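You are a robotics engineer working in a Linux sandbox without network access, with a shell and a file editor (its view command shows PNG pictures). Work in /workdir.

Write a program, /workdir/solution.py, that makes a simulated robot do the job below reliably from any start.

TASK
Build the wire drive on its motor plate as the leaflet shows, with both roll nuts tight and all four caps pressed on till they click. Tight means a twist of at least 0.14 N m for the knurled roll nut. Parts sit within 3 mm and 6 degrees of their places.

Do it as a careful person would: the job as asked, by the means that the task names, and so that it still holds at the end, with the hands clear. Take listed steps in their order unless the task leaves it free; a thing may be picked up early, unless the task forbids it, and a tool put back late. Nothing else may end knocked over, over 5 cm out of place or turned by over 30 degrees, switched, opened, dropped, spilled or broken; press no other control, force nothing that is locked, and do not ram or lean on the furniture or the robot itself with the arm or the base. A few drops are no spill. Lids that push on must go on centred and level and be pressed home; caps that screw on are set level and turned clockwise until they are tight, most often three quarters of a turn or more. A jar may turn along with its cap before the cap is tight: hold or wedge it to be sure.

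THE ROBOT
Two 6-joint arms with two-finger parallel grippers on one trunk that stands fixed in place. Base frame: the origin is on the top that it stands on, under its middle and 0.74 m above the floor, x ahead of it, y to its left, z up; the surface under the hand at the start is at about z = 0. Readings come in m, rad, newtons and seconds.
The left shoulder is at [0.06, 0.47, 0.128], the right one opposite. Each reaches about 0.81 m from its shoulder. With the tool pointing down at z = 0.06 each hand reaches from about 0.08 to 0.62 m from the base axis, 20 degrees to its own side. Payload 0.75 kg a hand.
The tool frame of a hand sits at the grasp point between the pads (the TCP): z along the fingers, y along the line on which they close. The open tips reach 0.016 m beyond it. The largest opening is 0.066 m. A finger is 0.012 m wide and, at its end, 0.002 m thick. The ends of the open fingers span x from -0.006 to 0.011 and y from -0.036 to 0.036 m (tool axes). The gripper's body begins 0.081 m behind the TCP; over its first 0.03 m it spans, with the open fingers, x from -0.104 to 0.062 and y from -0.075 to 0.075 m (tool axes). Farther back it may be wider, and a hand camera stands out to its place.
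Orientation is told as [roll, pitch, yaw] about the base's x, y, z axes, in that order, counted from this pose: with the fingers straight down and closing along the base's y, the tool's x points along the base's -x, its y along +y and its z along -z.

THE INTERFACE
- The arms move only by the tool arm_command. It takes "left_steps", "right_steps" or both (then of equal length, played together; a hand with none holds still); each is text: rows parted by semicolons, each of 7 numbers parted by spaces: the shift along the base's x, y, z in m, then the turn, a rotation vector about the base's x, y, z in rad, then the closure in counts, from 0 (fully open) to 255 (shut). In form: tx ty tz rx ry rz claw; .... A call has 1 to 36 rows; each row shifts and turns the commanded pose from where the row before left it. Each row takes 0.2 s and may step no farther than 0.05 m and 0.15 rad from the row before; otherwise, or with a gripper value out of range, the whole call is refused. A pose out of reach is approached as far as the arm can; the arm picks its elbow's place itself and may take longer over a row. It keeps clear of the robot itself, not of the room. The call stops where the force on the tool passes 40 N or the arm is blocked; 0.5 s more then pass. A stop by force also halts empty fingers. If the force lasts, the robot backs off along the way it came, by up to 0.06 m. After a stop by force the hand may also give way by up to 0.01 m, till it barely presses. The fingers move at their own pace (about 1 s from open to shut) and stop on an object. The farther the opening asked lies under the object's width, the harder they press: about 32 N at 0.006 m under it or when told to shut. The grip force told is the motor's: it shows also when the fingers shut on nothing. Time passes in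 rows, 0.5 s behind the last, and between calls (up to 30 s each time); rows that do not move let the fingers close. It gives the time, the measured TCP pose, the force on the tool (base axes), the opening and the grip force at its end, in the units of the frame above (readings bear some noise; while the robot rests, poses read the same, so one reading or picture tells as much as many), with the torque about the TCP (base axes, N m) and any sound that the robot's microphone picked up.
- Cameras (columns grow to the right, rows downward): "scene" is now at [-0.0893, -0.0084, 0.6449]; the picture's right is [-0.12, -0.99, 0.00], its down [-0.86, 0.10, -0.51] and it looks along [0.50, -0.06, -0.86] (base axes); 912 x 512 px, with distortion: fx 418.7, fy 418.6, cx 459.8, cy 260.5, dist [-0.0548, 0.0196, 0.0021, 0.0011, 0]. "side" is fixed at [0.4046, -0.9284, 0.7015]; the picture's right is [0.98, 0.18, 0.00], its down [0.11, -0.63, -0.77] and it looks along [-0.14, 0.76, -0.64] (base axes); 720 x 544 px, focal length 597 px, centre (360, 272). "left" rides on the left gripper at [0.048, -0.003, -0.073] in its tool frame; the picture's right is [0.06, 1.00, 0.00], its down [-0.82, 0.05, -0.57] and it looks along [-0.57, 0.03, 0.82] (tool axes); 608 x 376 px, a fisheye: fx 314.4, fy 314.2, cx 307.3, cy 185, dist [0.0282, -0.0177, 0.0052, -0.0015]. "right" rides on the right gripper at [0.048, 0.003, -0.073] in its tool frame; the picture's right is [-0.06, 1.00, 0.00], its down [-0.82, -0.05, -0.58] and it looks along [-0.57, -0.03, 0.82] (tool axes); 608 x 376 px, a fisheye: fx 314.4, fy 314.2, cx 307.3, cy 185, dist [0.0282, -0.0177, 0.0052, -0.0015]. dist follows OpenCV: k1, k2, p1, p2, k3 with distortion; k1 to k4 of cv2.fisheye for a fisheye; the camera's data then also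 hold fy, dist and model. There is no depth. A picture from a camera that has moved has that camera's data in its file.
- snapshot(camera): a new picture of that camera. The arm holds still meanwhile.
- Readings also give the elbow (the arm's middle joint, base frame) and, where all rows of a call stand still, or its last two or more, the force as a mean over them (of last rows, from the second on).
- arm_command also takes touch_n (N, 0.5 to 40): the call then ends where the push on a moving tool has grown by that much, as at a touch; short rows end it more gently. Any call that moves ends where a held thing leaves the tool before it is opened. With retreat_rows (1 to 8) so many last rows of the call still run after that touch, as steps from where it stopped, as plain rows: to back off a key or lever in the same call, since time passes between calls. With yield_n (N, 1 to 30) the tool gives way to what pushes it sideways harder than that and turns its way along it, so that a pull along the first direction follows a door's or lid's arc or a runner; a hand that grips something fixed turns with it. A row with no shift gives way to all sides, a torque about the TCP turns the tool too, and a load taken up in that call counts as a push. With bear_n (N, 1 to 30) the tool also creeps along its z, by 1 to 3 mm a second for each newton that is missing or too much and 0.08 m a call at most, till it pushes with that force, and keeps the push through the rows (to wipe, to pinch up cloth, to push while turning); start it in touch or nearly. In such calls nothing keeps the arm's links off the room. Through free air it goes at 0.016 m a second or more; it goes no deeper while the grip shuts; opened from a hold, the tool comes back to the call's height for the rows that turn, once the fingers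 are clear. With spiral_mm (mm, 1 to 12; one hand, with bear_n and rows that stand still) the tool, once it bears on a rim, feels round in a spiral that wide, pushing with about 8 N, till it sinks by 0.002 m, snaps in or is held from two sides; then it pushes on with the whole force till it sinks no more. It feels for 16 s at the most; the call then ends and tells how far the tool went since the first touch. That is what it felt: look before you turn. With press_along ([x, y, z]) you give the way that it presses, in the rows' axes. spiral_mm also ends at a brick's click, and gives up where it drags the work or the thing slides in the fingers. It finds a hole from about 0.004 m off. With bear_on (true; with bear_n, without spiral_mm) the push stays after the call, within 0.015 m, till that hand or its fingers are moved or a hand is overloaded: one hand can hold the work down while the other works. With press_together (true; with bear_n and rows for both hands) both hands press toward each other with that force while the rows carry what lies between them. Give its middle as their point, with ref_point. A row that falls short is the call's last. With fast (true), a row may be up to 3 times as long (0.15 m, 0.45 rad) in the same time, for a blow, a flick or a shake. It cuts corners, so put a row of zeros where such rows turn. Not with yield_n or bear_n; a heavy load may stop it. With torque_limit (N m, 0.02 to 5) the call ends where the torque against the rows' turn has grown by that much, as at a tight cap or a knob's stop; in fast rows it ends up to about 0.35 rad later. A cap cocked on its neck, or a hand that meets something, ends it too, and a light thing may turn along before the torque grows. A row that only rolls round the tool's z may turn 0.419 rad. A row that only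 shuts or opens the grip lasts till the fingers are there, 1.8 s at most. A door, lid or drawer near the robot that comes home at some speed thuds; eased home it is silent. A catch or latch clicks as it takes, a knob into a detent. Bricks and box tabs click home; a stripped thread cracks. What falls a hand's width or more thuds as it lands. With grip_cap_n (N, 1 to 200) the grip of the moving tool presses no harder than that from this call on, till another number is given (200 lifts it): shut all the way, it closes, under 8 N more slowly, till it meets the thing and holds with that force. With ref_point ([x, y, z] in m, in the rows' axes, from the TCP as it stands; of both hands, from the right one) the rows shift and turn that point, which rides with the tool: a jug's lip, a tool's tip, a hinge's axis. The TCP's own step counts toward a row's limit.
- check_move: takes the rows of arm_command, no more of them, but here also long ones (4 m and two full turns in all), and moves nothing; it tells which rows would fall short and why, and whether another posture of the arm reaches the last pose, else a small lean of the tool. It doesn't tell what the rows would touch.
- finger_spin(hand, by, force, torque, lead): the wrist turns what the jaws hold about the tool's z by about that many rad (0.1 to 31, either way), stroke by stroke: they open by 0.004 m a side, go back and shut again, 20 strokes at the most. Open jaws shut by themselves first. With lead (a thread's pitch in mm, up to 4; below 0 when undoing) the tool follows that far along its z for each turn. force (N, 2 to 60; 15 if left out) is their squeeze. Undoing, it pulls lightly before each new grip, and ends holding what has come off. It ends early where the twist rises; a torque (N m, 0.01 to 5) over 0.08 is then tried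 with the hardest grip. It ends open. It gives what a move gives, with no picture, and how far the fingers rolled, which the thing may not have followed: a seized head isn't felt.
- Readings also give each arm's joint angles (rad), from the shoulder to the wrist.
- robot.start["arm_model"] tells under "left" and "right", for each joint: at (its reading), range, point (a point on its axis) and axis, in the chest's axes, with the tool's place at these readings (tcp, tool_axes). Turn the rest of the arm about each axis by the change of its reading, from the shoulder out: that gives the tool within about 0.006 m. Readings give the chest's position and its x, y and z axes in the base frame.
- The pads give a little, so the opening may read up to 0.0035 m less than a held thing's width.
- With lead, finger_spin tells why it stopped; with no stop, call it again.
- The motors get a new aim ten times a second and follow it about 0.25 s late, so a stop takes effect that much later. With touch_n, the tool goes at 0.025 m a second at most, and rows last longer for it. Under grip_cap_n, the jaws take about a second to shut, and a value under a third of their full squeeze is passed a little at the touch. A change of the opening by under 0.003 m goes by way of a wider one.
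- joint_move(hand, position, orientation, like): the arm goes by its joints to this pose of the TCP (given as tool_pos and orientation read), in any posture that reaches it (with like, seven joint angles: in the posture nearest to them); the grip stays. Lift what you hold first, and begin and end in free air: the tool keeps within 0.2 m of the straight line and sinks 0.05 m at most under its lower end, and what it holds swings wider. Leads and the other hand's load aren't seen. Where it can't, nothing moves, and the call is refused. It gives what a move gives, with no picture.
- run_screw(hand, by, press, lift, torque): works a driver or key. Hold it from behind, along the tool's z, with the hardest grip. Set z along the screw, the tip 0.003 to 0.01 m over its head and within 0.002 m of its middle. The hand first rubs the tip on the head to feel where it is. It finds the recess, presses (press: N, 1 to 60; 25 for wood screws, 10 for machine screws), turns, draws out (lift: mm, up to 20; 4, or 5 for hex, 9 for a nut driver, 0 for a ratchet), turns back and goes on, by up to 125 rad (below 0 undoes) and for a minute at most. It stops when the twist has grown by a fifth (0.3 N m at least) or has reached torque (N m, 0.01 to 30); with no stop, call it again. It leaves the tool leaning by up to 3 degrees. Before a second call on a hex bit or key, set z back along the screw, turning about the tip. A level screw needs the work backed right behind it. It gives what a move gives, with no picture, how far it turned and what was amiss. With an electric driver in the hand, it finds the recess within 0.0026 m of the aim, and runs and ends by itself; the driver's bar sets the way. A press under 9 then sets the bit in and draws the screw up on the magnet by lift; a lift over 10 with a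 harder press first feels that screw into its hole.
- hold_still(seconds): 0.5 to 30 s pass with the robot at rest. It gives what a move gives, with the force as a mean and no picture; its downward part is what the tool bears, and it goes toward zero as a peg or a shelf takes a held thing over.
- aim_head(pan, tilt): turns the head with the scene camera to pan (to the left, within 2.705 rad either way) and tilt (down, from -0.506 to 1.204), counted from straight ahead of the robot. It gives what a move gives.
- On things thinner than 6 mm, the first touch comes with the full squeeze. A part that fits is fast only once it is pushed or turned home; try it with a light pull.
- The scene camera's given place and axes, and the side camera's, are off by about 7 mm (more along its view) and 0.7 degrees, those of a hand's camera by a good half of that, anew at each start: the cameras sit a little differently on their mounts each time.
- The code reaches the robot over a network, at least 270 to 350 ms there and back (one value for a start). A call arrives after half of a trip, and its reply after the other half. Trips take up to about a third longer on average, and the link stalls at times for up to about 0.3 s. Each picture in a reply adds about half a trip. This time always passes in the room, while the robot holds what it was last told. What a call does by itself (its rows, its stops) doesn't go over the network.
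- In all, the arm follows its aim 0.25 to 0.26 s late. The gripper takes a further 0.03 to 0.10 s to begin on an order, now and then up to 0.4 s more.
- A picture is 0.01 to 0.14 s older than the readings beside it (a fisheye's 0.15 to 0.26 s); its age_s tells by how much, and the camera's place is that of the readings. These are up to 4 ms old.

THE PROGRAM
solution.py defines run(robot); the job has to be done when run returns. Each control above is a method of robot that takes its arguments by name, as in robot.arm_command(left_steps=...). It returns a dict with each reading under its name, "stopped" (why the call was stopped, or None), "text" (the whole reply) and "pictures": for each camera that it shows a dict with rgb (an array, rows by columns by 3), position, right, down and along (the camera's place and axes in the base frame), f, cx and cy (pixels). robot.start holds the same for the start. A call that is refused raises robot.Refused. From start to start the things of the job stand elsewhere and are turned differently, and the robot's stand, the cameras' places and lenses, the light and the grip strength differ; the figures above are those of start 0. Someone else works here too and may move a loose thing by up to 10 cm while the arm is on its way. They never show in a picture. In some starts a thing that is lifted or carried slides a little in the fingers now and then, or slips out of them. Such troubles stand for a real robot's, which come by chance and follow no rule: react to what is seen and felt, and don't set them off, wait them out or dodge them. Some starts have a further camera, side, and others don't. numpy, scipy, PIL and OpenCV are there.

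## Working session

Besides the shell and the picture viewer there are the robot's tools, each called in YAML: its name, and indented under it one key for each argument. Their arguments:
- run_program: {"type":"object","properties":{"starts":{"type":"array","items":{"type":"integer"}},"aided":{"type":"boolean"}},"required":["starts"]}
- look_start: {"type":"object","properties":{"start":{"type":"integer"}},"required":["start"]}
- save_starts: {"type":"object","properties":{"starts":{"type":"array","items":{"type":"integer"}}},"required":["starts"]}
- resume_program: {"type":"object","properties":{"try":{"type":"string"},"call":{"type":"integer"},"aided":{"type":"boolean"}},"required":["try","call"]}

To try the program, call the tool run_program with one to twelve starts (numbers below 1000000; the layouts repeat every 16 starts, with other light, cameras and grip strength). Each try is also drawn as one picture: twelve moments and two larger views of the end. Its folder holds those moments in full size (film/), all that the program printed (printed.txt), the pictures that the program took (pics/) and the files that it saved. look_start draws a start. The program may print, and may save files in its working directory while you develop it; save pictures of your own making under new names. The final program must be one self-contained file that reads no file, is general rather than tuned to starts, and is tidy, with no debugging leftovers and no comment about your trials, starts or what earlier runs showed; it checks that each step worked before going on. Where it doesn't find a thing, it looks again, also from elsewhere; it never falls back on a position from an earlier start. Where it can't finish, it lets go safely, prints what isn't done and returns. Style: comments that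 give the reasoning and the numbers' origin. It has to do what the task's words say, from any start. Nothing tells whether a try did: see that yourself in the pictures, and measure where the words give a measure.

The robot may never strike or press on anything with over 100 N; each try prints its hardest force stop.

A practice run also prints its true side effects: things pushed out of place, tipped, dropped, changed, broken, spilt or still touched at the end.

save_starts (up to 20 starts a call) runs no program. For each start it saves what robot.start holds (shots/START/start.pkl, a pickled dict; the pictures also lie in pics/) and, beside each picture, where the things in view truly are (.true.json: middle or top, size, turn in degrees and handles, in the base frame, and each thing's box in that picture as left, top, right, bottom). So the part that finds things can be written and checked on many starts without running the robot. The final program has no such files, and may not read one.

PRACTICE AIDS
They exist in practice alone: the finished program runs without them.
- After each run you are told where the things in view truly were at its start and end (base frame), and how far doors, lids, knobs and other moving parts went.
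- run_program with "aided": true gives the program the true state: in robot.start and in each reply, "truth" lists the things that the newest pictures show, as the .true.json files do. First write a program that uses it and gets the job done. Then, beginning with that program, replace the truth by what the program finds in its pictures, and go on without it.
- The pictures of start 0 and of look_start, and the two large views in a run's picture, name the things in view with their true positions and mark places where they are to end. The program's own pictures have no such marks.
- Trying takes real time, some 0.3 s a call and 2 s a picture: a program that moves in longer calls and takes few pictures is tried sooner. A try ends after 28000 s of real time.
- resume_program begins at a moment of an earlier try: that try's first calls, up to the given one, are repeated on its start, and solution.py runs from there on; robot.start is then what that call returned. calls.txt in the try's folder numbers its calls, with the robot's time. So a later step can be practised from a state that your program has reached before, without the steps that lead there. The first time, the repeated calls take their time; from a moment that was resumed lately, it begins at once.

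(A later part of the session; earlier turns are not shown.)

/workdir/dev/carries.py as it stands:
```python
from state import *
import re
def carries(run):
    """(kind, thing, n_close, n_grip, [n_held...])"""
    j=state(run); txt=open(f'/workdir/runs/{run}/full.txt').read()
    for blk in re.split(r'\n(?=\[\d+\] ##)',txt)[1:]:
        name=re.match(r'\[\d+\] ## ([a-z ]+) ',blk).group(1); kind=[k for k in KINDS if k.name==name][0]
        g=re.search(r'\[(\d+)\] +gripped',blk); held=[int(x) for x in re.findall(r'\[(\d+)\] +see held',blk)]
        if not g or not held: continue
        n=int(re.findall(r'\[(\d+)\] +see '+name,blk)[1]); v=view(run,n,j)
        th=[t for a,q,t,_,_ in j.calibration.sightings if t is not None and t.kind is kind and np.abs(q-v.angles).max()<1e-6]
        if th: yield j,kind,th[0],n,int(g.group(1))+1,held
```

```bash
cd /workdir; cat src/g_bench.py src/h_planning.py src/i_finding.py
```

```text
from f_arm import *


# ----------------------------------------------------------------------------------------------
# What is where, and the room that the hand has
# ----------------------------------------------------------------------------------------------

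def grid(*axes):
    return np.stack(np.meshgrid(*axes, indexing="ij"), -1).reshape(-1, len(axes))


# The robot's own parts on the table: the head's post, which leans backwards, and an arm's foot and turret.
POST = Shape([disc(50, 0, 25, "unknown"), disc(38, 0, 75, "unknown"),
              Solid([turned([(24, 0), (24, 1)], "unknown", x).rings[0] / MM + (0, 0, z) for x, z in ((0, 0), (-75, 400))],
                    "unknown", 12)])
FOOT = Shape([turned([(110, 0), (110, 22)], "unknown", corners=8), disc(72, 0, 80, "unknown"),
              disc(82, 80, 250, "unknown"), block(-195, -60, -50, 50, 0, 80, "unknown", 8)])
PLATE_HULL = Shape([block(-63, 92, -113, 113, -70, 0, "unknown", 50), block(-67, 96, -123, 123, -70, -63, "unknown", 50),
                    block(-40, 84, -102, 102, 0, 22, "unknown", 50)])
LEAFLET_HULL = Shape([Solid([rectangle(-4, 255, -214, 214, 0), rectangle(122, 130, -214, 214, 272)], "unknown", 50)])


class Bench:
    """The plate, the parts that are fitted on it (kind, seat) and those that lie about."""

    def __init__(self, arms):
        self.plate = self.leaflet = None
        self.fitted, self.loose = [], []
        self.robot_bodies = [(POST, np.eye(4))] + [(FOOT, pose((*arm.kinematics.shoulder[:2], 0))) for arm in arms]
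        # Points on the large flat faces and on the stand under the plate, which edges alone don't cover.
        self.card = grid([0], np.arange(-0.21, 0.211, 0.01), np.arange(0, 0.3, 0.01)) @ LEAFLET_LEAN.T
        self.faces = np.vstack([grid(np.linspace(-0.056, 0.086, 19), np.linspace(-0.106, 0.106, 27), [0]),
                                grid([-0.056, 0.086], np.linspace(-0.106, 0.106, 27), np.arange(-0.06, 0, 0.01)),
                                grid(np.linspace(-0.056, 0.086, 19), [-0.106, 0.106], np.arange(-0.06, 0, 0.01))])

    def assembly(self):
        """The plate with what is fitted, in the plate's frame."""
        return [(PLATE, np.eye(4))] + [(kind.shape, seat) for kind, seat in self.fitted]

    def bodies(self, but=None):
        return ([(shape, self.plate.frame @ at) for shape, at in self.assembly()] + [(LEAFLET, self.leaflet)]
                + [(part.kind.shape, part.frame) for part in self.loose if part is not but] + self.robot_bodies)

    def screens(self):
        """What always hides a part of the table, in rough shapes."""
        return [(PLATE_HULL, self.plate.frame), (LEAFLET_HULL, self.leaflet)] + self.robot_bodies

    def room(self, but=None):
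        return Room(np.vstack([apply(at, shape.cloud) for shape, at in self.bodies(but)]
                              + [apply(self.plate.frame, self.faces), apply(self.leaflet, self.card)]))


class Room:
    """Tells how far the hand stays from a cloud of points on everything that it must not touch."""

    AMPLE = 30 * MM

    def __init__(self, points):
        self.points, self.tree = points, cKDTree(points)

    def around(self, position, radius=0.3):
        near = np.linalg.norm(self.points[:, :2] - position[:2], axis=1) < radius
        return Room(np.vstack([self.points[near], [9.0, 9.0, 9.0]]))

    def gaps(self, tool, opening):
        """The least distance of the fingers, and of the rest of the hand; `AMPLE` at most."""
        local = (self.points - tool[:3, 3]) @ tool[:3, :3]
        local = local[(local[:, 2] < 0.016 + self.AMPLE) & (np.abs(local[:, 1]) < 0.075 + self.AMPLE)
                      & (np.abs(local[:, 0] + 0.02) < 0.085 + self.AMPLE)]
        hand = HAND.distance(local[local[:, 2] < self.AMPLE - 0.068]).min(initial=self.AMPLE)
        local[:, 1] = np.abs(local[:, 1]) - opening / 2
        return (FINGER_HULL.distance(local).min(initial=self.AMPLE),
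                min(hand, apply(tool, HAND.corners)[:, 2].min(), apply(tool, FINGER_HULL.corners[:8])[:, 2].min()))

    def gap_of(self, shape, frame):
        return min(self.AMPLE, self.tree.query(apply(frame, shape.cloud[::4]), distance_upper_bound=self.AMPLE)[0].min())
from g_bench import *


# ----------------------------------------------------------------------------------------------
# Planning: which arm grips a part how, and by which way it travels
# ----------------------------------------------------------------------------------------------

MOST_LEAN = 20 * DEG                           # of the hand as it fits a part
HOVER = 22 * MM                                # a part waits this far over what it will meet first


class Grasp:
    """The tool's pose in a part's frame. It may lean about the line on which the fingers close."""

    def __init__(self, grip, yaw, lean):
        self.grip, self.lean = grip, lean
        turn = rot_z(yaw) @ rot_y(lean) @ FINGERS_DOWN
        bite = 3 * MM                          # the pads bear this far behind their ends
        height = bite * math.cos(lean) + FINGERTIP_HALF * abs(math.sin(lean))
        pinch = FINGERTIP * (UP if grip in NUT.grips else 1) - bite * UP       # a nut must lie on the wrist's axis
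        self.frame = pose(grip.point + height * UP - turn @ pinch, turn)


class Plan:
    """One carry. `goal` is where the part is left: its seat, or a spot on the table from which it goes on."""

    def __init__(self, cost, arm, grasp, goal, final):
        self.cost, self.arm, self.grasp, self.goal, self.final = cost, arm, grasp, goal, final


def posture_cost(arm, tool, rise):
    """Infinite unless the arm reaches a pose and can rise straight from it; it grows towards the limits."""
    low, high = arm.angles_for(tool, 0.15), arm.angles_for(shifted(tool, rise * UP), 0.15)
    if low is None or high is None:
        return math.inf
    return 4 * max(0.0, 0.7 - high[2]) + 0.15 * abs(low[5]) + 2 * max(0.0, abs(low[5]) - 2.6)


def crowding_cost(room, tool, opening, least):
    """Infinite where the fingers would come within `least` of something, on the way down or at its end."""
    fingers, hand = np.min([room.gaps(shifted(tool, rise * UP), opening) for rise in (0, 0.015, 0.04)], axis=0)
    if fingers < least or hand < least + 2 * MM:
        return math.inf
    return 4 * math.exp(-(fingers - least) / (3 * MM)) + 4 * math.exp(-(hand - least) / (8 * MM))


def pick_options(arms, room, part):
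    """(cost, arm, grasp) for each way to take up a part, the cheapest first."""
    room, options = room.around(part.frame[:3, 3]), []
    for grip in part.kind.grips:
        for yaw, lean in grid(grip.yaws, np.arange(-40, 41, 10) * DEG):
            grasp = Grasp(grip, yaw, lean)
            tool = part.frame @ grasp.frame
            costs = [posture_cost(arm, tool, 0.035) for arm in arms]
            if min(costs) < math.inf:
                crowding = crowding_cost(room, tool, grip.wide, 2 * MM) + abs(lean) / (20 * DEG)
                options += [(cost + crowding, arm, grasp) for cost, arm in zip(costs, arms)]
    return sorted((option for option in options if option[0] < math.inf), key=lambda option: option[0])


class Seating:
    """The ways to bring a kind of part to its seat (in the base frame)."""

    def __init__(self, room, kind, seat):
        self.room, self.kind, self.seat, self.known = room.around(seat[:3, 3]), kind, seat, {}

    def best(self, arm, grasp):
        """The cost and the part's pose for the best of the turns in which it fits its seat."""
        # A nut is spun about the tool's axis, so that must be the nut's too.
        if not grasp.grip.fitting or abs(grasp.lean) > (0 if self.kind is NUT else MOST_LEAN) + 0.01:
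            return math.inf, None
        options = []
        for turn in np.arange(0, 2 * math.pi - 0.01, self.kind.period or 15 * DEG):
            goal = self.seat @ pose(rotation=rot_z(turn))
            tool = goal @ grasp.frame
            key = arm, grasp.grip, grasp.lean, round(yaw_of(tool) / (5 * DEG))
                cost = posture_cost(arm, tool, self.kind.lead + HOVER) + abs(grasp.lean) / (10 * DEG)
                if cost < math.inf:
                    cost += crowding_cost(self.room, tool, grasp.grip.loose, 0.5 * MM)
                self.known[key] = cost
            options.append((self.known[key], goal))
        return min(options, key=lambda option: option[0])


def free_spots(room, radius):
    """Spots on the table with room for a part and a hand, and a cost for their being cramped."""
    spots = grid(np.arange(0.08, 0.5, 0.015), np.arange(-0.42, 0.421, 0.015))
    any_thing = cKDTree(room.points[:, :2]).query(spots)[0] - radius
    tall_thing = cKDTree(room.points[room.points[:, 2] > 0.05, :2]).query(spots)[0]
    costs = 4 * np.exp(-any_thing / 0.015) + 12 * np.exp(-tall_thing / 0.03)
    usable = (any_thing > 0.012) & (tall_thing > 0.04)
    return spots[usable], costs[usable]


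def plan_carry(arms, room, part, seat, shunned=lambda arm, grasp: 0.0):
    """The best next carry for a part: to its seat if one grasp does it well, or else to a handier spot."""
    picks = sorted(((cost + shunned(arm, grasp), arm, grasp) for cost, arm, grasp in pick_options(arms, room, part)),
                   key=lambda option: option[0])
    if not picks:
        raise Setback("no hand can get at the " + part.kind.name)
    seating, best = Seating(room, part.kind, seat), Plan(math.inf, None, None, None, False)
    for cost, arm, grasp in picks:
        if cost < best.cost:
            more, goal = seating.best(arm, grasp)
            if cost + more < best.cost:
                best = Plan(cost + more, arm, grasp, goal, True)

    # From a free spot, the arm that reaches the seat best can take the part upright and at any yaw.
    grip = part.kind.grips[0]
    onward = {arm: min(seating.best(arm, Grasp(grip, yaw, 0.0))[0] for yaw in grip.yaws) + 3.0 for arm in arms}
    if picks[0][0] + min(onward.values()) < best.cost:
        spots, costs = free_spots(room, np.linalg.norm((part.kind.shape.corners - grip.point)[:, :2], axis=1).max())
        reaches = {arm: np.linalg.norm(spots - arm.kinematics.shoulder[:2], axis=1) for arm in arms}
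        costs = costs + np.min([onward[arm] + np.interp(reach, [0.18, 0.28, 0.52, 0.575, 0.58], [3, 0, 0, 1, 50])
                                for arm, reach in reaches.items()], axis=0)
        for giver in arms:
            handy = np.argsort(costs + np.interp(reaches[giver], [0.18, 0.28, 0.52, 0.575, 0.66], [3, 0, 0, 1, 6]))[:12]
            for cost, arm, grasp in [pick for pick in picks if pick[1] is giver][:12]:
                for i, yaw in ((i, yaw) for i in handy for yaw in np.arange(0, 360, 30) * DEG):
                    if cost + costs[i] >= best.cost:
                        continue
                    goal = pose((*spots[i], 0), rot_z(yaw))
                    total = cost + costs[i] + posture_cost(arm, goal @ grasp.frame, 0.035)
                    if total < best.cost:
                        total += crowding_cost(room, goal @ grasp.frame, grasp.grip.wide, 4 * MM)
                    if total < best.cost:
                        best = Plan(total, arm, grasp, goal, False)
    if best.arm is None:
        raise Setback("no way found to bring the %s to its seat" % part.kind.name)
    return best


def climb(arm, tool, height):
    """Joint angles that raise the tool to a height, as straight up as the arm's reach allows."""
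    path = []
    inward = unit((arm.kinematics.shoulder - tool[:3, 3]) * (1, 1, 0))
    while tool[2, 3] < height - 1e-4:
        tool = shifted(tool, min(0.025, height - tool[2, 3]) * UP)
        for _ in range(12):
            angles = arm.angles_for(tool, 0.0)
            if angles is not None and angles[2] > 0.4:
                break
            tool = shifted(tool, 5 * MM * inward)
        else:
            break
        path.append(angles)
    return path


def between(first, second):
    count = max(1, math.ceil(np.max(np.abs(second - first) / (0.08, 0.08, 0.12, 0.14, 0.12, 0.135))))
    return [first + (second - first) * (i + 1) / count for i in range(count)]


def route(arm, room, goal, load=None):
    """Joint angles from here to a pose: up, across and down, higher and closer in only where that is needed.

    `load` is the held shape and its pose in the tool's axes.
    """
    end = arm.reach(goal)

    def drawn_in(angles, radius):
        tool = arm.tool_at(angles)
        outward = (tool[:3, 3] - arm.kinematics.shoulder) * (1, 1, 0)
        reach = np.linalg.norm(outward)
        result = arm.angles_for(shifted(tool, outward * (np.clip(reach, 0.22, radius) / reach - 1)), 0.0)
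        return angles if result is None else result

    def least_gap(path):
        tools = [arm.tool_at(angles) for angles in path]
        return min(min(*room.gaps(tool, arm.opening), room.gap_of(load[0], tool @ load[1]) if load else 1.0)
                   for tool in tools)

    options = []
    for height, radius in grid([0.17, 0.24, 0.32], [0.7, 0.45, 0.33, 0.23]):
        up, down = [arm.angles] + climb(arm, arm.tool, height), [end] + climb(arm, goal, height)
        corners = [up[-1], drawn_in(up[-1], radius), drawn_in(down[-1], radius), down[-1]]
        across = [angles for first, second in zip(corners, corners[1:]) if np.abs(second - first).max() > 1e-4
                  for angles in between(first, second)] or [down[-1]]
        options.append((least_gap(across), up[1:] + across + down[-2::-1]))
        if options[-1][0] > 18 * MM:
            break
    gap, path = max(options, key=lambda option: option[0])
    if gap < 4 * MM:
        raise Setback("the %s arm has no clear way" % arm.side)
    return path
from h_planning import *


# ----------------------------------------------------------------------------------------------
# Finding the plate, the leaflet and the parts
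# ----------------------------------------------------------------------------------------------

def find_plate(picture):
    """Fits the plate to a picture from the head, beginning where its black sockets and its rim match best."""
    cell, half = 3 * MM, 50
    xs, ys = np.arange(-0.05, 0.7, cell), np.arange(-0.5, 0.5, cell)
    pixels = picture.project(apply(inverse(picture.told), grid(xs, ys, [PLATE_HEIGHT + 5 * MM])))
    above = cv2.remap(picture.rgb[..., 2].astype(np.float32), pixels.reshape(len(xs), len(ys), 2).astype(np.float32),
                      None, cv2.INTER_LINEAR, borderMode=cv2.BORDER_REPLICATE)
    above = cv2.GaussianBlur(np.log(above + 15), (0, 0), 1.0)
    span = np.arange(-half, half + 1) * cell
    points, size = grid(span, span, [0.5 * MM]), (len(span), len(span))
    black = Shape(solid for solid in PLATE.solids if solid.material == MATERIAL["black"]).distance(points) < 2 * MM
    beyond_rim = Shape(PLATE.solids[:1]).distance(points - 3 * MM * UP)
    pattern, mask = np.where(black, -2.0, 0.5 * (beyond_rim > 0)), beyond_rim < 12 * MM
    guesses = []
    for yaw in range(-180, 180, 4):
        turn = cv2.getRotationMatrix2D((half, half), yaw, 1)
        template, weight = (cv2.warpAffine(layer.reshape(size).astype(np.float32), turn, size) for layer in (pattern, mask))
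        scores = np.nan_to_num(cv2.matchTemplate(above, template, cv2.TM_CCOEFF_NORMED, mask=weight), posinf=0)
        i, j = np.unravel_index(np.where(scores < 1, scores, 0).argmax(), scores.shape)
        guesses.append((scores[i, j], pose((xs[i + half], ys[j + half], PLATE_HEIGHT), rot_z(yaw * DEG))))
    return max((fit_edges(picture, [(PLATE, np.eye(4))], inverse(picture.told) @ guess,
                          sure(0.02, 0.02, 0.007, 0.012, 0.012, 0.1), search=6)
                for _, guess in sorted(guesses, key=lambda guess: -guess[0])[:5]), key=lambda fit: fit.score)


def find_leaflet(picture, camera, plate):
    """The leaflet's pose: it stands some 0.2 m behind the plate, more or less to one side."""
    fits = [fit_edges(picture, [(LEAFLET, np.eye(4))], inverse(camera) @ plate @ pose((0.2, y, -PLATE_HEIGHT)),
                      sure(0.03, 0.03, 0.001, 0.003, 0.003, 0.01), search=16, widths=(5, 2.5, 1.2))
            for y in np.arange(-0.2, 0.21, 0.04)]
    best = max(fits, key=lambda fit: fit.score)
    log("leaflet", round(best.score, 2), np.round((inverse(plate) @ camera @ best.frame)[:3, 3], 3))  # dev
    return camera @ best.frame


class View:
    """A hand camera's picture with the arm's readings at that time."""

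    def __init__(self, arm):
        self.arm, self.angles, self.width = arm, arm.angles, arm.width
        self.picture = Picture(arm.robot.snapshot(camera=arm.side)["pictures"][arm.side])

    @property
    def camera(self):
        return self.arm.tool_at(self.angles) @ self.arm.mount

    def fingers(self, shapes=(FINGER, FINGER_ROOT)):
        return [(shape, inverse(self.arm.mount) @ at) for at in finger_poses(self.width) for shape in shapes]

    def seen(self, bodies):
        to_camera = inverse(self.camera)
        return [(shape, to_camera @ at) for shape, at in bodies]

    def expect(self, frame, *sigmas):
        """A pose in the camera's axes, and the information about it: its own doubt joins the calibration's."""
        slopes, expected = Calibration.slopes(self.arm, self.angles, frame)
        return expected, np.linalg.inv(2 * slopes @ self.arm.doubt @ slopes.T + np.diag(np.square(sigmas)))


def bare_table(arm, tool, width, bench, step):
    """For every `step`-th pixel of a hand's camera, whether it should show the table."""
    camera = tool @ arm.mount
    rows, columns = (np.arange(step / 2 - 0.5, size, step) for size in (arm.lens.height, arm.lens.width))
    rays = arm.lens.rays(grid(rows, columns)[:, ::-1])
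    screens = bench.screens() + [(FINGER_HULL, tool @ at) for at in finger_poses(width)]
    hidden_beyond = cast([(shape, inverse(camera) @ at) for shape, at in screens], rays)[0]
    distance = camera[2, 3] / np.maximum(-rays @ camera[2, :3], 1e-6)
    return ((distance < hidden_beyond) & (distance < 3 * camera[2, 3])).reshape(len(rows), len(columns)).astype(np.uint8)


class Lookouts:
    """Poses from which the hands overlook the table, with the patches of it that each one shows well."""

    def __init__(self, arms, bench):
        patches = grid(np.arange(-0.08, 0.68, 0.015), np.arange(-0.66, 0.661, 0.015), [5 * MM])
        within_reach = np.min([np.linalg.norm((patches - arm.kinematics.shoulder)[:, :2], axis=1) for arm in arms], axis=0) < 0.66
        self.patches, self.poses, shown = patches[within_reach], [], []
        room = bench.room()
        for arm in arms:
            for waist, radius, yaw in grid(np.arange(-40, 111, 15) * DEG, [0.22, 0.3, 0.38, 0.46, 0.54],
                                           np.array([0, -60, 60, -120, 120]) * DEG):
                heading = rot_z(-waist * np.sign(arm.kinematics.shoulder[1]))
                for height in (0.14, 0.19):
                    tool = pose(arm.kinematics.shoulder * (1, 1, 0) + heading @ (radius, 0, height),
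                                heading @ rot_z(yaw) @ FINGERS_DOWN)
                    if arm.angles_for(tool, 0.2) is not None and min(room.gaps(shifted(tool, -0.02 * UP), arm.OPEN)) > 0.028:
                        self.poses.append((arm, tool))
                        shown.append(self.shown_from(arm, tool, bench))
                        break
        self.shown = np.array(shown)

    def shown_from(self, arm, tool, bench):
        """A patch counts as shown when it is near, seen steeply, and has 18 mm of open table around it."""
        step, camera = 8, tool @ arm.mount
        margins = cv2.distanceTransform(np.pad(bare_table(arm, tool, arm.OPEN, bench, step), 1), cv2.DIST_L2, 3) * step
        points = apply(inverse(camera), self.patches)
        distance = np.linalg.norm(points, axis=1)
        pixels = (arm.lens.project(points) / step + 0.5).astype(np.float32)
        margin = cv2.remap(margins, pixels[None], None, cv2.INTER_LINEAR)[0] - step / 2
        return (margin * distance / arm.lens.focal[0] > 18 * MM) & (distance < 1.5 * camera[2, 3]) & (distance < 0.34)
```

```bash
cd /workdir; cat src/j_job.py; cat dev/z_debug.py
```

```text
from i_finding import *


# ----------------------------------------------------------------------------------------------
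# The job
# ----------------------------------------------------------------------------------------------

def level(frame, height):
    return pose((*frame[:2, 3], height), rot_z(yaw_of(frame)))


class Load:
    """The part in a hand; `frame` is its pose in the tool's axes."""

    def __init__(self, arm, kind, grip, frame):
        self.arm, self.kind, self.grip, self.frame = arm, kind, grip, frame
        self.score = 0.0


# Where a part is tried next when it won't go down: (x, y in mm, turn in degrees) in widening rings.
FEELING = [pose((r * MM * math.cos(a * DEG), r * MM * math.sin(a * DEG), 0), rot_z(turn * DEG)) for r, a, turn in (
    (0, 0, 0), (0, 0, 3), (0.7, 0, -3), (0.7, 120, 5), (0.7, 240, -5), (0.9, 60, 1), (0.9, 180, -1), (0.9, 300, 7),
    (1.6, 0, 0), (1.6, 60, 2), (1.6, 120, -2), (1.6, 180, 0), (1.6, 240, 2), (1.6, 300, -2))]


class Job:
    def __init__(self, robot):
        self.robot = robot
        self.arms = [Arm(robot, side) for side in ("left", "right")]
        self.calibration = Calibration(self.arms)
        self.bench = Bench(self.arms)
        self.lookouts = self.load = None

    # -- Getting about ---------------------------------------------------------------------------

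    @staticmethod
    def rest_pose(arm):
        return pose(arm.kinematics.shoulder * (1, 1, 0) + (0.24, 0, 0.24), FINGERS_DOWN)

    def travel(self, arm, goal):
        """Goes to a pose in free air, once the other arm is out of the way."""
        room = self.bench.room()
        for other in self.arms:
            if other is not arm and abs(other.angles[0]) > 0.3:
                other.follow(route(other, room, self.rest_pose(other)))
        arm.follow(route(arm, room, goal, self.load and (self.load.kind.shape, self.load.frame)))

    # -- Getting to know the bench ---------------------------------------------------------------

    def head_picture(self, pan, tilt):
        self.robot.aim_head(pan=pan, tilt=tilt)
        return Picture(self.robot.snapshot(camera="scene")["pictures"]["scene"])

    def find_fixtures(self):
        for arm in self.arms:
            # Nothing is known yet, so each hand is first drawn in at its height and only then swung aside.
            rest = arm.angles_for(self.rest_pose(arm))
            drawn_in = np.r_[arm.angles[0], rest[1:5], arm.angles[5]]
            arm.follow(between(arm.angles, drawn_in) + between(drawn_in, rest))
        for pan, tilt in ((0, 0.95), (0.4, 0.95), (-0.4, 0.95), (0, 1.2)):
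            picture = self.head_picture(pan, tilt)
            fit = find_plate(picture)
            log("plate", round(fit.score, 2), np.round((picture.told @ fit.frame)[:3, 3], 3))  # dev
            if fit.score > 0.55:
                self.bench.plate = Thing(None, level(picture.told @ fit.frame, PLATE_HEIGHT))
                self.bench.leaflet = find_leaflet(picture, self.bench.plate.frame @ inverse(fit.frame),
                                                  self.bench.plate.frame)
                return
        raise Setback("the motor plate is not in sight")

    def sight_fingers(self, view):
        arm = view.arm
        prior = sure(0.004, 0.004, 0.004, 0.006, 0.006, 0.006)
        fit = fit_edges(view.picture, [(FINGER, at) for at in finger_poses(view.width)], inverse(arm.mount), prior,
                        view.fingers([FINGER_ROOT]), search=30, creases=0, widths=(12, 8, 4, 2))
        fit = fit_edges(view.picture, [(FINGER, at) for at in finger_poses(view.width)], fit.frame, prior,
                        [(FINGER_ROOT, fit.frame @ at) for at in finger_poses(view.width)], creases=0,
                        centre=inverse(arm.mount))
        show("fingers", view, fit)  # dev
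        if fit.score > 0.7:
            self.calibration.add(arm, view.angles, None, fit, 0.06)
        return fit.score > 0.7

    def sight_plate(self, view, others=()):
        plate = self.bench.plate
        known = sum(arm is view.arm and thing is plate for arm, _, thing, _, _ in self.calibration.sightings)
        others = view.fingers() + list(others)
        if known >= 3:
            expected, prior = view.expect(plate.frame, 0.002, 0.002, 0.002, 0.01, 0.01, 0.01)
            fit = fit_edges(view.picture, self.bench.assembly(), expected, prior, others, search=10)
        else:
            # The wrist may be rolled by several degrees, which no shift of the outline makes up for.
            expected, prior = view.expect(plate.frame, 0.012, 0.012, 0.004, 0.01, 0.01, 0.02)
            fit = Fit(expected)
            for turn in (0, -0.06, 0.06, -0.12, 0.12, -0.18, 0.18):
                if fit.score < 0.6:
                    rough = fit_edges(view.picture, self.bench.assembly(), expected @ pose(rotation=rot_z(turn)), prior,
                                      others, search=80, widths=(6, 4))
                    fine = fit_edges(view.picture, self.bench.assembly(), rough.frame, prior, others, search=8,
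                                     widths=(5, 3, 1.2))
                    fit = max(fit, fine, key=lambda option: option.score)
        show("plate", view, fit, expected)  # dev
        if fit.score > 0.52 and fit.count > 150:
            self.calibration.add(view.arm, view.angles, plate, fit, 0.1)
            return fit.frame
        return None

    def viewpoint(self, arm, target, yaw, lean, distance):
        """A pose from which the hand looks at a point; it leans out further where the arm falls short."""
        outward = target - arm.kinematics.shoulder
        heading = rot_z(math.atan2(outward[1], outward[0]))
        room = self.bench.room()
        for more in np.r_[0, 10, -10, 20, -20, 30, 40, 50, 60] * DEG:
            turn = heading @ rot_y(lean[0] - more) @ rot_x(lean[1]) @ rot_z(yaw) @ FINGERS_DOWN
            sight_line = apply(arm.mount, unit([0, -0.25, 1]) * distance)      # just past the fingertips
            tool = pose(target - turn @ sight_line, turn)
            if arm.angles_for(tool, 0.2) is not None and min(room.gaps(tool, arm.OPEN)) > 0.028 and tool[2, 3] > 0.07:
                return tool
        return None

    def calibrate(self, arm):
        """Looks at the own fingers and then at the plate from several sides."""
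        sightings = 0
        for number, (yaw, pitch, roll) in enumerate(np.array(
                [(0, 0, 0), (-60, 0, 15), (-130, 0, 0), (-20, -25, -15), (60, 5, -15), (130, -10, 10), (20, 20, 0)]) * DEG):
            tool = self.viewpoint(arm, apply(self.bench.plate.frame, (0.015, 0, 0)), yaw, (pitch, roll), 0.215)
            if tool is None:
                continue
            arm.opening = (66, 66, 45, 66, 55, 35, 66)[number] * MM
            self.travel(arm, tool)
            view = View(arm)
            self.sight_fingers(view)
            sightings += self.sight_plate(view) is not None
        log("calibrated", arm.side, sightings, np.round(arm.errors * 1000), np.round(np.sqrt(np.diag(arm.doubt)) * 1000, 1), np.round(self.bench.plate.frame[:3, 3], 4))  # dev
        if sightings < 3:
            raise Setback("the %s hand's camera doesn't make out the plate" % arm.side)

    # -- Taking a part up ------------------------------------------------------------------------

    def sight_part(self, view, part, doubt):
        """Fits a part on the table that is thought to lie within about `doubt` of its place."""
        expected, prior = view.expect(part.frame, doubt, doubt, 0.002, 0.01, 0.01, 0.1 if part.kind.period else 0.001)
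        reach = int(np.clip(2.5 * doubt * view.picture.focal[0] / np.linalg.norm(expected[:3, 3]), 6, 70))
        others = view.fingers() + view.seen(self.bench.bodies(but=part))
        turns = [0] if doubt < 0.005 or not part.kind.period else np.array([0, -1, 1]) * min(0.12, part.kind.period / 3)
        fit = max((fit_edges(view.picture, [(part.kind.shape, np.eye(4))], expected @ pose(rotation=rot_z(turn)), prior,
                             others, search=reach, widths=(4, 2.5, 1.2)) for turn in turns), key=lambda fit: fit.score)
        show(part.kind.name, view, fit, expected)  # dev
        if fit.score < 0.42:
            return False
        part.frame = level(view.camera @ fit.frame, 0.0)
        self.calibration.add(view.arm, view.angles, part, fit, 0.7 * part.kind.shape.radius)
        return True

    def survey(self):
        unseen = self.lookouts.shown.any(axis=0)
        arm = self.arms[1]
        while True:
            gains = self.lookouts.shown @ unseen.astype(float)
            efforts = [1 + (other is not arm) * 3 + 0.2 * np.abs(other.reach(tool) - other.angles).max() for other, tool in self.lookouts.poses]
            best = np.argmax(gains / efforts)
            if gains.max() < 6:
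                break
            arm, tool = self.lookouts.poses[best]
            unseen &= ~self.lookouts.shown[best]
            arm.opening = arm.OPEN
            try:
                self.travel(arm, tool)
            except Setback as setback:
                print("Setback:", setback)
            View(arm)
            log("survey", arm.side, gains[best], unseen.sum())  # dev

    def pick(self, part, plan):
        arm, grasp = plan.arm, plan.grasp
        arm.opening = arm.OPEN
        tool = part.frame @ grasp.frame
        self.travel(arm, arm.tool_at(climb(arm, tool, tool[2, 3] + 0.065)[-1]))
        if not self.sight_part(View(arm), part, 0.012):
            self.bench.loose.remove(part)
            raise Setback("the %s is no longer where it was" % part.kind.name)
        arm.opening = grasp.grip.wide
        arm.go(shifted(part.frame @ grasp.frame, 0.03 * UP))
        arm.go(shifted(part.frame @ grasp.frame, 0.01 * UP))
        if not self.sight_part(View(arm), part, 0.002):
            self.bench.loose.remove(part)
            raise Setback("the %s is not between the fingers" % part.kind.name)
        tool, bias = part.frame @ grasp.frame, np.zeros(3)
        for _ in range(3):
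            arm.come_down_to(shifted(tool, bias))
            error = apply(arm.tool, FINGERTIP) - apply(tool, FINGERTIP)
            bias -= error
            log("  at grip", np.round(error * 1000, 1))  # dev
            if np.linalg.norm(error * (1, 1, 0.6)) < (0.6 if part.kind is NUT else 1.0) * MM:
                break
        held = inverse(arm.tool) @ part.frame
        arm.set_opening(0.0)
        log("  gripped", round(arm.width * 1000, 1), "off", np.round(step_between(part.frame @ grasp.frame, arm.tool) * 1000, 1), arm.force)  # dev
        if not -4.5 * MM < arm.width - grasp.grip.width < 2.5 * MM:
            arm.set_opening(grasp.grip.wide)
            raise Setback("the fingers didn't close on the " + part.kind.name)
        held[1, 3] -= apply(held, grasp.grip.point)[1]         # the fingers have centred it
        self.bench.loose.remove(part)
        self.load = Load(arm, part.kind, grasp.grip, held)
        View(arm)  # dev
        arm.go(shifted(arm.tool, 0.03 * UP))
        self.sight_load(View(arm))

    def sight_load(self, view):
        """Fits the held part's pose anew."""
        load, mount = self.load, view.arm.mount
        expected = inverse(mount) @ load.frame
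        prior = sure(0.001, 0.0005, 0.0003, 0.004, 0.008, 0.05 if load.kind.period else 0.002,
                     about=inverse(load.frame) @ pose(FINGERTIP))
        fit = fit_edges(view.picture, [(load.kind.shape, np.eye(4))], expected, prior,
                        view.fingers() + view.seen(self.bench.bodies()), search=8)
        show("held " + load.kind.name, view, fit, expected)  # dev
        tell_held(self)  # dev
        if fit.score > 0.42:
            load.frame = mount @ fit.frame

    def lower(self, floor):
        """Lowers the load in short steps to the height `floor` or till it rests on something; gives its height over it."""
        arm = self.load.arm

        def height():
            return (arm.tool @ self.load.frame)[2, 3] - floor

        meant = height()
        trace = [meant]  # dev
        while meant > -2 * MM and height() - meant < 2.5 * MM:
            step = min(3.5 * MM, meant + 2.1 * MM)
            arm.sink(step)
            meant -= step
            trace.append(height())  # dev
        log("  lower", np.round(np.array(trace) * 1000, 1), arm.force)  # dev
        return height()

    def let_go(self, opening):
        arm = self.load.arm
        arm.relax()
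        arm.set_opening(opening)
        self.load = None
        arm.go(shifted(arm.tool, 0.028 * UP))

    def set_down(self, goal):
        load = self.load
        tool = goal @ inverse(load.frame)
        self.travel(load.arm, shifted(tool, 0.025 * UP))
        load.arm.come_down_to(shifted(tool, 4 * MM * UP))
        self.lower(0.0)
        self.bench.loose.append(Thing(load.kind, level(load.arm.tool @ load.frame, 0.0)))
        self.let_go(load.grip.wide)

    # -- Fitting it ------------------------------------------------------------------------------

    def sight_both(self):
        """The load's pose in the plate's frame, from one picture of the two."""
        view = View(self.load.arm)
        self.sight_load(view)
        seen = inverse(view.arm.mount) @ self.load.frame
        plate = self.sight_plate(view, [(self.load.kind.shape, seen)])
        return inverse(inverse(view.camera) @ self.bench.plate.frame if plate is None else plate) @ seen

    def insert(self, seat):
        load = self.load
        arm, kind = load.arm, load.kind

        def tool_for(place):
            return self.bench.plate.frame @ place @ inverse(load.frame)

        self.travel(arm, tool_for(shifted(seat, (kind.lead + HOVER) * UP)))
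        self.sight_both()
        height, bias = kind.lead, np.zeros(3)
        for offset in FEELING:
            place = shifted(seat @ offset, (height + 3 * MM) * UP)
            for _ in range(4):
                arm.come_down_to(tool_for(shifted(place, bias)))
                error = (self.sight_both() - place)[:3, 3]
                log("  over", np.round(error * 1000, 2), "enc", np.round((inverse(self.bench.plate.frame) @ arm.tool @ load.frame - place)[:3, 3] * 1000, 2), "bias", np.round(bias * 1000, 1))  # dev
                bias -= 0.8 * error
                if np.linalg.norm(error[:2]) < (0.3 if kind in (FEED_ROLL, NUT) else 0.6) * MM:
                    break
            height = self.lower(PLATE_HEIGHT + seat[2, 3])
            if height < 2 * MM or kind in (NUT, PIVOT_CAP, ROLL_CAP):
                break
        else:
            raise Setback("the %s won't go down on its seat" % kind.name)
        def report(tag, heard=""):  # dev
            log("  ", tag, np.round((inverse(self.bench.plate.frame @ seat) @ arm.tool @ load.frame)[:3, 3] * 1000, 1), arm.force, arm.moment, round(arm.width * 1000, 1), "roll %.2f lag %.0f" % (arm.angles[5], 1000 * (arm.aim[5] - arm.angles[5]) if arm.aim is not None else 0), extras(heard))  # dev
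        if kind in (PIVOT_CAP, ROLL_CAP):
            for push in (3, 6, 10, 15, 22):
                report("push %d" % push, arm.push(push))
        if kind is NUT:
            nut_experiment(self, seat, report)
        self.bench.fitted.append((kind, seat))
        self.let_go(load.grip.loose)
        arm.set_opening(arm.OPEN)
        View(arm)  # dev
        tell_truth(self, kind, seat)  # dev

    def recover(self):
        load = self.load
        if load is None:
            return
        load.arm.set_opening(0.0)
        if load.arm.width < load.grip.width - 6 * MM:
            self.load = None
            load.arm.set_opening(load.arm.OPEN)
            View(load.arm)
            tell_drop(self, load)  # dev
            return
        load.arm.follow(climb(load.arm, load.arm.tool, max(0.17, load.arm.tool[2, 3] + 0.01)))
        room = self.bench.room()
        spots, costs = free_spots(room, load.kind.shape.radius)
        here = load.arm.tool @ load.frame
        for i in np.argsort(costs + 10 * np.linalg.norm(spots - here[:2, 3], axis=1)):
            goal = pose((*spots[i], 0), rot_z(yaw_of(here)))
            tool = goal @ inverse(load.frame)
            if posture_cost(load.arm, tool, 0.035) < 2 and crowding_cost(room, tool, load.grip.wide, 4 * MM) < 2:
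                return self.set_down(goal)

    def bring(self, kind, seat):
        for _ in range(5):
            try:
                self.recover()
                part = aided_find(self, kind, seat)
                plan = plan_carry(self.arms, self.bench.room(but=part), part, self.bench.plate.frame @ seat)
                log("##", kind.name, np.round(part.frame[:2, 3], 3), plan.arm.side, "cost %.1f" % plan.cost, "lean %.0f" % (plan.grasp.lean / DEG), "final" if plan.final else np.round(plan.goal[:2, 3], 3), clock())  # dev
                turned_seat = inverse(self.bench.plate.frame) @ plan.goal
                self.pick(part, plan)
                if plan.final:
                    return self.insert(turned_seat)
                self.set_down(plan.goal)
            except Setback as setback:
                print("Setback:", setback)

    def run(self):
        self.find_fixtures()
        for arm in self.arms:
            self.calibrate(arm)
        self.lookouts = Lookouts(self.arms, self.bench)
        checkpoint(self, -1)  # dev
        self.survey()
        aided_update(self)
        self.work(0)

    def work(self, first):
        for number, (kind, seat) in list(enumerate(STEPS))[first:]:
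            checkpoint(self, number)  # dev
            if kind is GEAR:
                seat = seat @ pose(rotation=rot_z(-math.copysign(3.5 * DEG, seat[1, 3])))
            if number in ONLY:
                self.bring(kind, seat)


def run(robot):
    Job(robot).run()

# ---- development only ----
import time, pickle, os, traceback
np.set_printoptions(suppress=True, linewidth=200)
T0 = time.time(); DBG = dict(servo=[], truth=[], n=0, t=0, shots=[], tape=[], last=[])
FULL = open('full.txt', 'w')
def log(*a, level=1):
    if level < 2: print('[%d]' % DBG['n'], *a, file=FULL, flush=True)
def clock(): return 't=%.0f real=%.0f cpu=%.0f' % (DBG['t'], time.time() - T0, time.process_time())
def extras(text): return ' | '.join(x for x in text.split('\n') if x and not x.startswith(('stops so far', 'left_', 'right_', 'chest', 'head', 't:', 'left joints', 'right joints')))
def show(tag, view, fit, expected=None):
    log('    see', tag, '%.2f' % fit.score, fit.count, '' if expected is None else np.round(step_between(expected, fit.frame) * 1000, 1))
    if hasattr(fit, 'outline'):
        DBG['shots'].append(dict(tag=tag, n=view.picture.n, score=fit.score, px=view.picture.project(apply(fit.frame, fit.outline.points)).astype('f2' if 0 else 'f4'), found=fit.found > 0.4))
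_pinit = Picture.__init__
def _pi(self, data): _pinit(self, data); self.n = DBG['n']
Picture.__init__ = _pi
class Tap:
    def __init__(s, robot):
        s._r = robot; s.start = robot.start; s.Refused = robot.Refused; s.note('start', {}, robot.start)
    def note(s, name, kw, r):
        DBG['t'] = r.get('t', DBG['t'])
        if r.get('pictures') and r.get('truth'):
            tr = r['truth']; tr = tr['things'] if isinstance(tr, dict) else tr; DBG['last'] = tr
            for t in tr:
                if 'centre' in t: DBG['truth'] = [u for u in DBG['truth'] if not (u['name'] == t['name'] and np.linalg.norm(np.subtract(u['centre'], t['centre'])) < 0.015)] + [t]
        c = dict(r); c['pictures'] = {k: {a: b for a, b in v.items() if a != 'rgb'} for k, v in (r.get('pictures') or {}).items()}
        DBG['tape'].append((name, kw, c))
    def __getattr__(s, name):
        f = getattr(s._r, name)
        def call(**kw):
            DBG['n'] += 1
            try: r = f(**kw)
            except s.Refused as e:
                DBG['tape'].append((name, kw, str(e))); raise
            s.note(name, kw, r)
            if name != 'snapshot' and extras(r['text']): log('      ~', name, extras(r['text']))
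            return r
        return call
TRUE = {'motor pinion': [(PINION, 0)], 'drive gear': [(GEAR, 0)], 'grooved feed roll': [(FEED_ROLL, 0)], 'knurled roll nut': [(NUT, 0)], 'outlet guide': [(OUTLET_GUIDE, 3)], 'middle guide': [(MIDDLE_GUIDE, 3)], 'inlet guide': [(INLET_GUIDE, 1)],
        'pressure arm': [(YELLOW_ARM, 1), (ORANGE_ARM, 1)], 'pivot cap': [(PIVOT_CAP, 0)], 'smooth pressure roll': [(PRESSURE_ROLL, 0)], 'roll cap': [(ROLL_CAP, 0)], 'spring tensioner': [(TENSIONER, 1)]}
def true_frame(t, kind):
    k = dict(TRUE[t['name']])[kind]
    return pose([*t['centre'][:2], t['foot_top_z'][0]], rot_z((t['yaw'] + 90 * k) * DEG)) @ pose([*-kind.shape.centre[:2], 0])
def aided_update(job):
    for t in DBG['truth']:
        if t['name'] in TRUE and t['foot_top_z'][0] < 0.002 and t['tilt'] < 5:
            kind = TRUE[t['name']][-1 if t['centre'][1] > job.bench.plate.frame[1, 3] else 0][0]; F = true_frame(t, kind)
            have = sum(p.kind is kind for p in job.bench.loose) + sum(k is kind for k, _ in job.bench.fitted)
            if have < sum(k is kind for k, _ in STEPS) and all(np.linalg.norm(p.frame[:3, 3] - F[:3, 3]) > 0.02 for p in job.bench.loose): job.bench.loose.append(Thing(kind, F))
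def aided_survey(job):
    job.survey()
    aided_update(job); log('known', len(job.bench.loose), clock())
def aided_find(job, kind, seat):
    if not any(p.kind is kind for p in job.bench.loose):
        DBG['truth'] = [t for t in DBG['last'] if 'centre' in t]; aided_update(job)
    if not any(p.kind is kind for p in job.bench.loose): aided_survey(job)
    c = [p for p in job.bench.loose if p.kind is kind]
    if not c: raise Setback('no ' + kind.name)
    return max(c, key=lambda p: p.frame[1, 3] * np.sign(seat[1, 3]))
def tell_truth(job, kind, seat):
    S = job.bench.plate.frame @ seat
    for t in DBG['last']:
        if kind in dict(TRUE.get(t['name'], [])) and np.linalg.norm(true_frame(t, kind)[:3, 3] - S[:3, 3]) < 0.035:
            F = true_frame(t, kind); log('   TRUE', t['centre'], t['foot_top_z'], 'yaw', t['yaw'], 'tilt', t['tilt'], 'off', np.round((F - S)[:3, 3] * 1000))
def true_near(kind, p, r=0.04):
    c = [t for t in DBG['last'] if kind in dict(TRUE.get(t['name'], [])) and np.linalg.norm(t['centre'] - p) < r]
    return min(c, key=lambda t: np.linalg.norm(t['centre'] - p)) if c else None
def tell_held(job):
    L = job.load; p = apply(L.arm.tool @ L.frame, L.kind.shape.centre); t = true_near(L.kind, p)
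    if t and (t['tilt'] > 2 or abs(t['centre'][2] - p[2]) > 0.002): log('    true held', np.round((t['centre'] - p) * 1000), 'tilt', t['tilt'])
def tell_drop(job, L):
    log('   DROP from', np.round(L.arm.tool[:3, 3], 3), true_near(L.kind, L.arm.tool[:3, 3], 2))
class Pk(pickle.Pickler):
    def persistent_id(s, o):
        if isinstance(o, Tap): return 'robot'
        if isinstance(o, Kind): return 'K%d' % KINDS.index(o)
        if isinstance(o, type) and globals().get(o.__name__) is o: return 'C' + o.__name__
class Upk(pickle.Unpickler):
    def persistent_load(s, k): return DBG.get('robot') if k == 'robot' else KINDS[int(k[1:])] if k[0] == 'K' else globals()[k[1:]]
def checkpoint(job, number):
    with open('state%d.pkl' % number, 'wb') as f: Pk(f).dump((job, DBG['truth']))
    log('checkpoint', number)
def resume(path, number):
    def go(robot):
        DBG['robot'] = robot; job, DBG['truth'] = Upk(open('/workdir/runs/%s/state%d.pkl' % (path, number), 'rb')).load(); job.work(number)
    return go
def nut_experiment(job, seat, report):
    arm = job.load.arm; R = np.array([0, 0, 0, 0, 0, 1.0])
    def look(): View(arm); log('   nut', true_near(NUT, arm.tool[:3, 3]))
    look(); report('push', arm.push(3)); look()
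    if seat[1, 3] > 0:
        for i in range(3):
            reply = arm.take(job.robot.finger_spin(hand=arm.side, by=6, force=20, torque=0.2, lead=1.25)); arm.aim = None
            report('spin', reply['text']); look()
            if 'stopped' in reply['text']: break
        arm.opening = job.load.grip.loose
        return
    for stroke in range(4):
        while arm.angles[5] < 2.4:
            report('turn', arm.put(arm.aims_along([arm.angles + 0.2 * R], 2)[0]))
            if arm.aim[5] - arm.angles[5] > 0.03: look(); return
        look(); arm.relax(); arm.set_opening(job.load.grip.loose)
        arm.follow(between(arm.angles, arm.angles - 3 * R)); look(); arm.set_opening(0.0)
_print = print
def print(*a, **k): _print(*a, **k) if "file" in k else log("!!", *a)
_run = run
def run(robot):
    try: _run(Tap(robot))
    except Exception: traceback.print_exc(); log(traceback.format_exc())
    log("end", clock()); _print(clock())
    pickle.dump(dict(servo=DBG['servo'], shots=DBG['shots'], tape=DBG['tape']), open('dbg.pkl', 'wb'))
```

```bash
cd /workdir; cat dev/see.py dev/state.py dev/build.py dev/t_held.py dev/summ.py; ls runs | tail -20; du -sh runs; df -h /workdir | tail -1
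```

```text
"""see.py RUN n1 n2 ... [full] [raw] [cols=N] [k=1.5] -> tmp/a.png"""
from data import *
import plot
def load(run): return pickle.load(open(glob.glob(f'/workdir/runs/{run}*/dbg.pkl')[0] if not os.path.isdir(f'/workdir/runs/{run}') else f'/workdir/runs/{run}/dbg.pkl','rb'))
import functools
load=functools.lru_cache(None)(load)
@functools.lru_cache(None)
def picfiles(run):
    fs=sorted([f for f in glob.glob(f'/workdir/runs/{run}/pics/*.png') if not os.path.basename(f).startswith('000_')],key=lambda f:int(os.path.basename(f).split('_')[0]))
    ns=[i for i,t in enumerate(load(run)['tape']) if t[0]=='snapshot']
    return dict(zip(ns,fs[len(fs)-len(ns):]))
def picfile(run,n): return picfiles(run)[n]
if __name__=='__main__':
    args=sys.argv[1:]; opt=dict(a.split('=') for a in args if '=' in a); full='full' in args; k=float(opt.get('k',1 if full else 1.6)); ims=[]
    for a in args:
        if '_start' in a: run=a; D=load(run); continue
        if not a.isdigit(): continue
        n=int(a); f=picfile(run,n); im=cv2.resize(gam(cv2.imread(f)),None,fx=k,fy=k,interpolation=cv2.INTER_CUBIC); tags=[]
        for s in D['shots']:
            if s['n']==n:
                tags.append('%s %.2f'%(s['tag'][-10:],s['score']))
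                if 'raw' in args or (s['tag']=='plate' and 'plate' not in args): continue
                for p,ok in zip(s['px'],s['found']): cv2.circle(im,tuple(int(v) for v in np.rint(((p+0.5)*k-0.5)*16)),9,(0,255,0) if ok else (255,0,255),-1,cv2.LINE_AA,4)
        if 'scene' not in f and 'side' not in f:
            if not full: im=im[0:int(230*k),int(187*k):int(427*k)]
            im=np.ascontiguousarray(im[::-1,::-1])
        cv2.putText(im,'%d %s'%(n,' '.join(tags[:3])),(3,13),0,0.42,(0,255,255)); ims.append(im)
    plot.grid(ims,int(opt.get('cols',3 if full else 4)),'/workdir/tmp/a.png')
from see import *
import j_job as J
from j_job import *
class Upk(pickle.Unpickler):
    def persistent_load(s,k): return None if k=='robot' else KINDS[int(k[1:])] if k[0]=='K' else getattr(J,k[1:])
def state(run,k=None):
    if k is None: k=max(int(f.split('state')[-1][:-4]) for f in glob.glob(f'/workdir/runs/{run}/state*.pkl'))
    return Upk(open(f'/workdir/runs/{run}/state{k}.pkl','rb')).load()[0]
def view(run,n,job):
    T=load(run)['tape']; s=T[n][1]['camera']; m=n
    while isinstance(T[m][2],str) or s+'_joint angles' not in T[m][2]: m-=1
    v=View.__new__(View); v.arm=job.arms[s=='right']; v.arm.take(T[m][2]); v.angles=v.arm.angles; v.width=v.arm.width
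    v.picture=Picture(dict(T[n][2]['pictures'][s],rgb=cv2.imread(picfile(run,n))[...,::-1])); v.n=n; v.picture.n=n; return v
def truth(run,n):
    t=load(run)['tape'][n][2].get('truth') or []; return [u for u in (t['things'] if isinstance(t,dict) else t) if 'centre' in u]
def crop(v,p,r,size=250,fit=None):
    X=apply(inverse(v.camera),p); c=v.picture.project(X); k=size/(2*r*v.picture.focal[0]/np.linalg.norm(X))
    M=np.array([[-k,0,size/2+k*c[0]],[0,-k,size/2+k*c[1]]]); im=cv2.warpAffine(gam(v.picture.rgb[...,::-1]),M,(size,size),flags=cv2.INTER_CUBIC)
    if fit is not None and hasattr(fit,'outline'):
        for q,ok in zip(v.picture.project(apply(fit.frame,fit.outline.points)),fit.found>0.4): cv2.circle(im,tuple(int(a) for a in np.rint((M[:,:2]@q+M[:,2])*16)),10,(0,255,0) if ok else (255,0,255),-1,cv2.LINE_AA,4)
    return im
def label(im,t,y=12): cv2.putText(im,t,(3,y),0,0.4,(0,0,0),2); cv2.putText(im,t,(3,y),0,0.4,(0,255,255)); return im
import builtins
builtins.log=lambda *a,**k:None; builtins.show=lambda *a,**k:None; builtins.tell_held=lambda *a:None
"""build.py [final] [python statements appended to a dev build]"""
import sys, glob, re
final = sys.argv[1:2] == ['final']
out = ''
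for f in sorted(glob.glob('/workdir/src/[a-z]_*.py')):
    s = re.sub(r'^from [a-z]_\w+ import \*\n', '', open(f).read())
    if final: s = ''.join(l for l in s.splitlines(True) if not l.rstrip().endswith('# dev'))
    out += s
if not final: out += open('/workdir/dev/z_debug.py').read() + '\n'.join(sys.argv[1:]) + '\n'
open('/workdir/solution.py', 'w').write(out); compile(out, 'solution.py', 'exec'); print(len(out.splitlines()), 'lines')
from carries import *
np.set_printoptions(precision=1,floatmode='fixed')
def fmt(s): return '%4.1f %4.1f %4.1f|%3.0f %3.0f %3.0f'%(*s[:3]*1000,*s[3:]/DEG)
for run in sys.argv[1:]:
  for j,kind,th,n,g,held in carries(run):
    v=view(run,g,j); m=v.arm.mount; H=inverse(v.arm.tool_at(v.angles))@th.frame; H[1,3]-=apply(H,kind.grips[0].point)[1]
    up=H[:3,2]*(1,0,1); up=unit(up); P=pose(FINGERTIP-3*MM*UP,np.array([np.cross([0,1,0],up),[0,1,0],up]).T)
    def go(v,H,sig,starts):
        A=inverse(H)@P; o=[]
        for s in starts:
            o.append(fit_edges(v.picture,[(kind.shape,np.eye(4))],inverse(m)@nudged(P,np.array(s,float))@inverse(A),sure(*sig,about=A),v.fingers(),search=6,centre=inverse(m)@H,widths=(4,2.5,1.2)))
        f=max(o,key=lambda f:f.score); return f,step_between(P,m@f.frame@A)
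    f,s=go(v,H,(.0015,.0005,.0003,.01,.02,.15 if kind.period else .002),[(0,0,0,0,0,a) for a in ((0,-.08,.08,-.16,.16) if kind.period else (0,))]); H=m@f.frame
    out='%s %4d %-8s %.2f %s'%(run[-1],g,kind.name[:8],f.score,fmt(s))
    for h in held[:2]:
        f,s=go(view(run,h,j),H,(.0015,.0004,.004,.01,.12,.05 if kind.period else .002),[(0,0,z,0,a,0) for z in (0,-.004) for a in (0,-.15,.15)])
        out+='  / %.2f %s'%(f.score,fmt(s)) if np.abs(s[:3]).max()>0.0009 or np.abs(s[3:5]).max()>0.035 or f.score<.5 else '  / %.2f'%f.score
    print(out)
import sys,re,glob
for pat in sys.argv[1:]:
  for d in sorted(glob.glob(f'/workdir/runs/{pat}*')):
    txt=open(d+'/full.txt').read(); o=[]
    for blk in re.split(r'\n(?=\[\d+\] ##)',txt)[1:]:
        h=blk.split('\n')[0]; n,name=re.match(r'\[(\d+)\] ## ([a-z ]+)',h).groups()
        held=[float(x) for x in re.findall(r'see held [a-z ]+ (\d\.\d+)',blk)]
        lows=[l.split()[-1] for l in re.findall(r'lower \[([^\]]*)\]',blk)]
        o.append('%s:%s%s g%d o%d h%.2f L%s%s'%(n,''.join(w[:3] for w in name.split()),'' if 'final' in h else '>',blk.count('at grip'),blk.count('  over'),min(held or [0]),','.join(lows),'!'*blk.count('!!')))
    print(d.split('/')[-1],' | '.join(o))
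002_start0
003_start0
004_start0
004_start3
005_start0
005_start15
005_start2
005_start3
006_start0
006_start2
007_start3
008_start0
008_start2
008_start3
009_start3
010_start3
011_start1
011_start3
011_start4
011_start5
2.0G	runs
/dev/vda        252G  3.5G   78G   5% /
```

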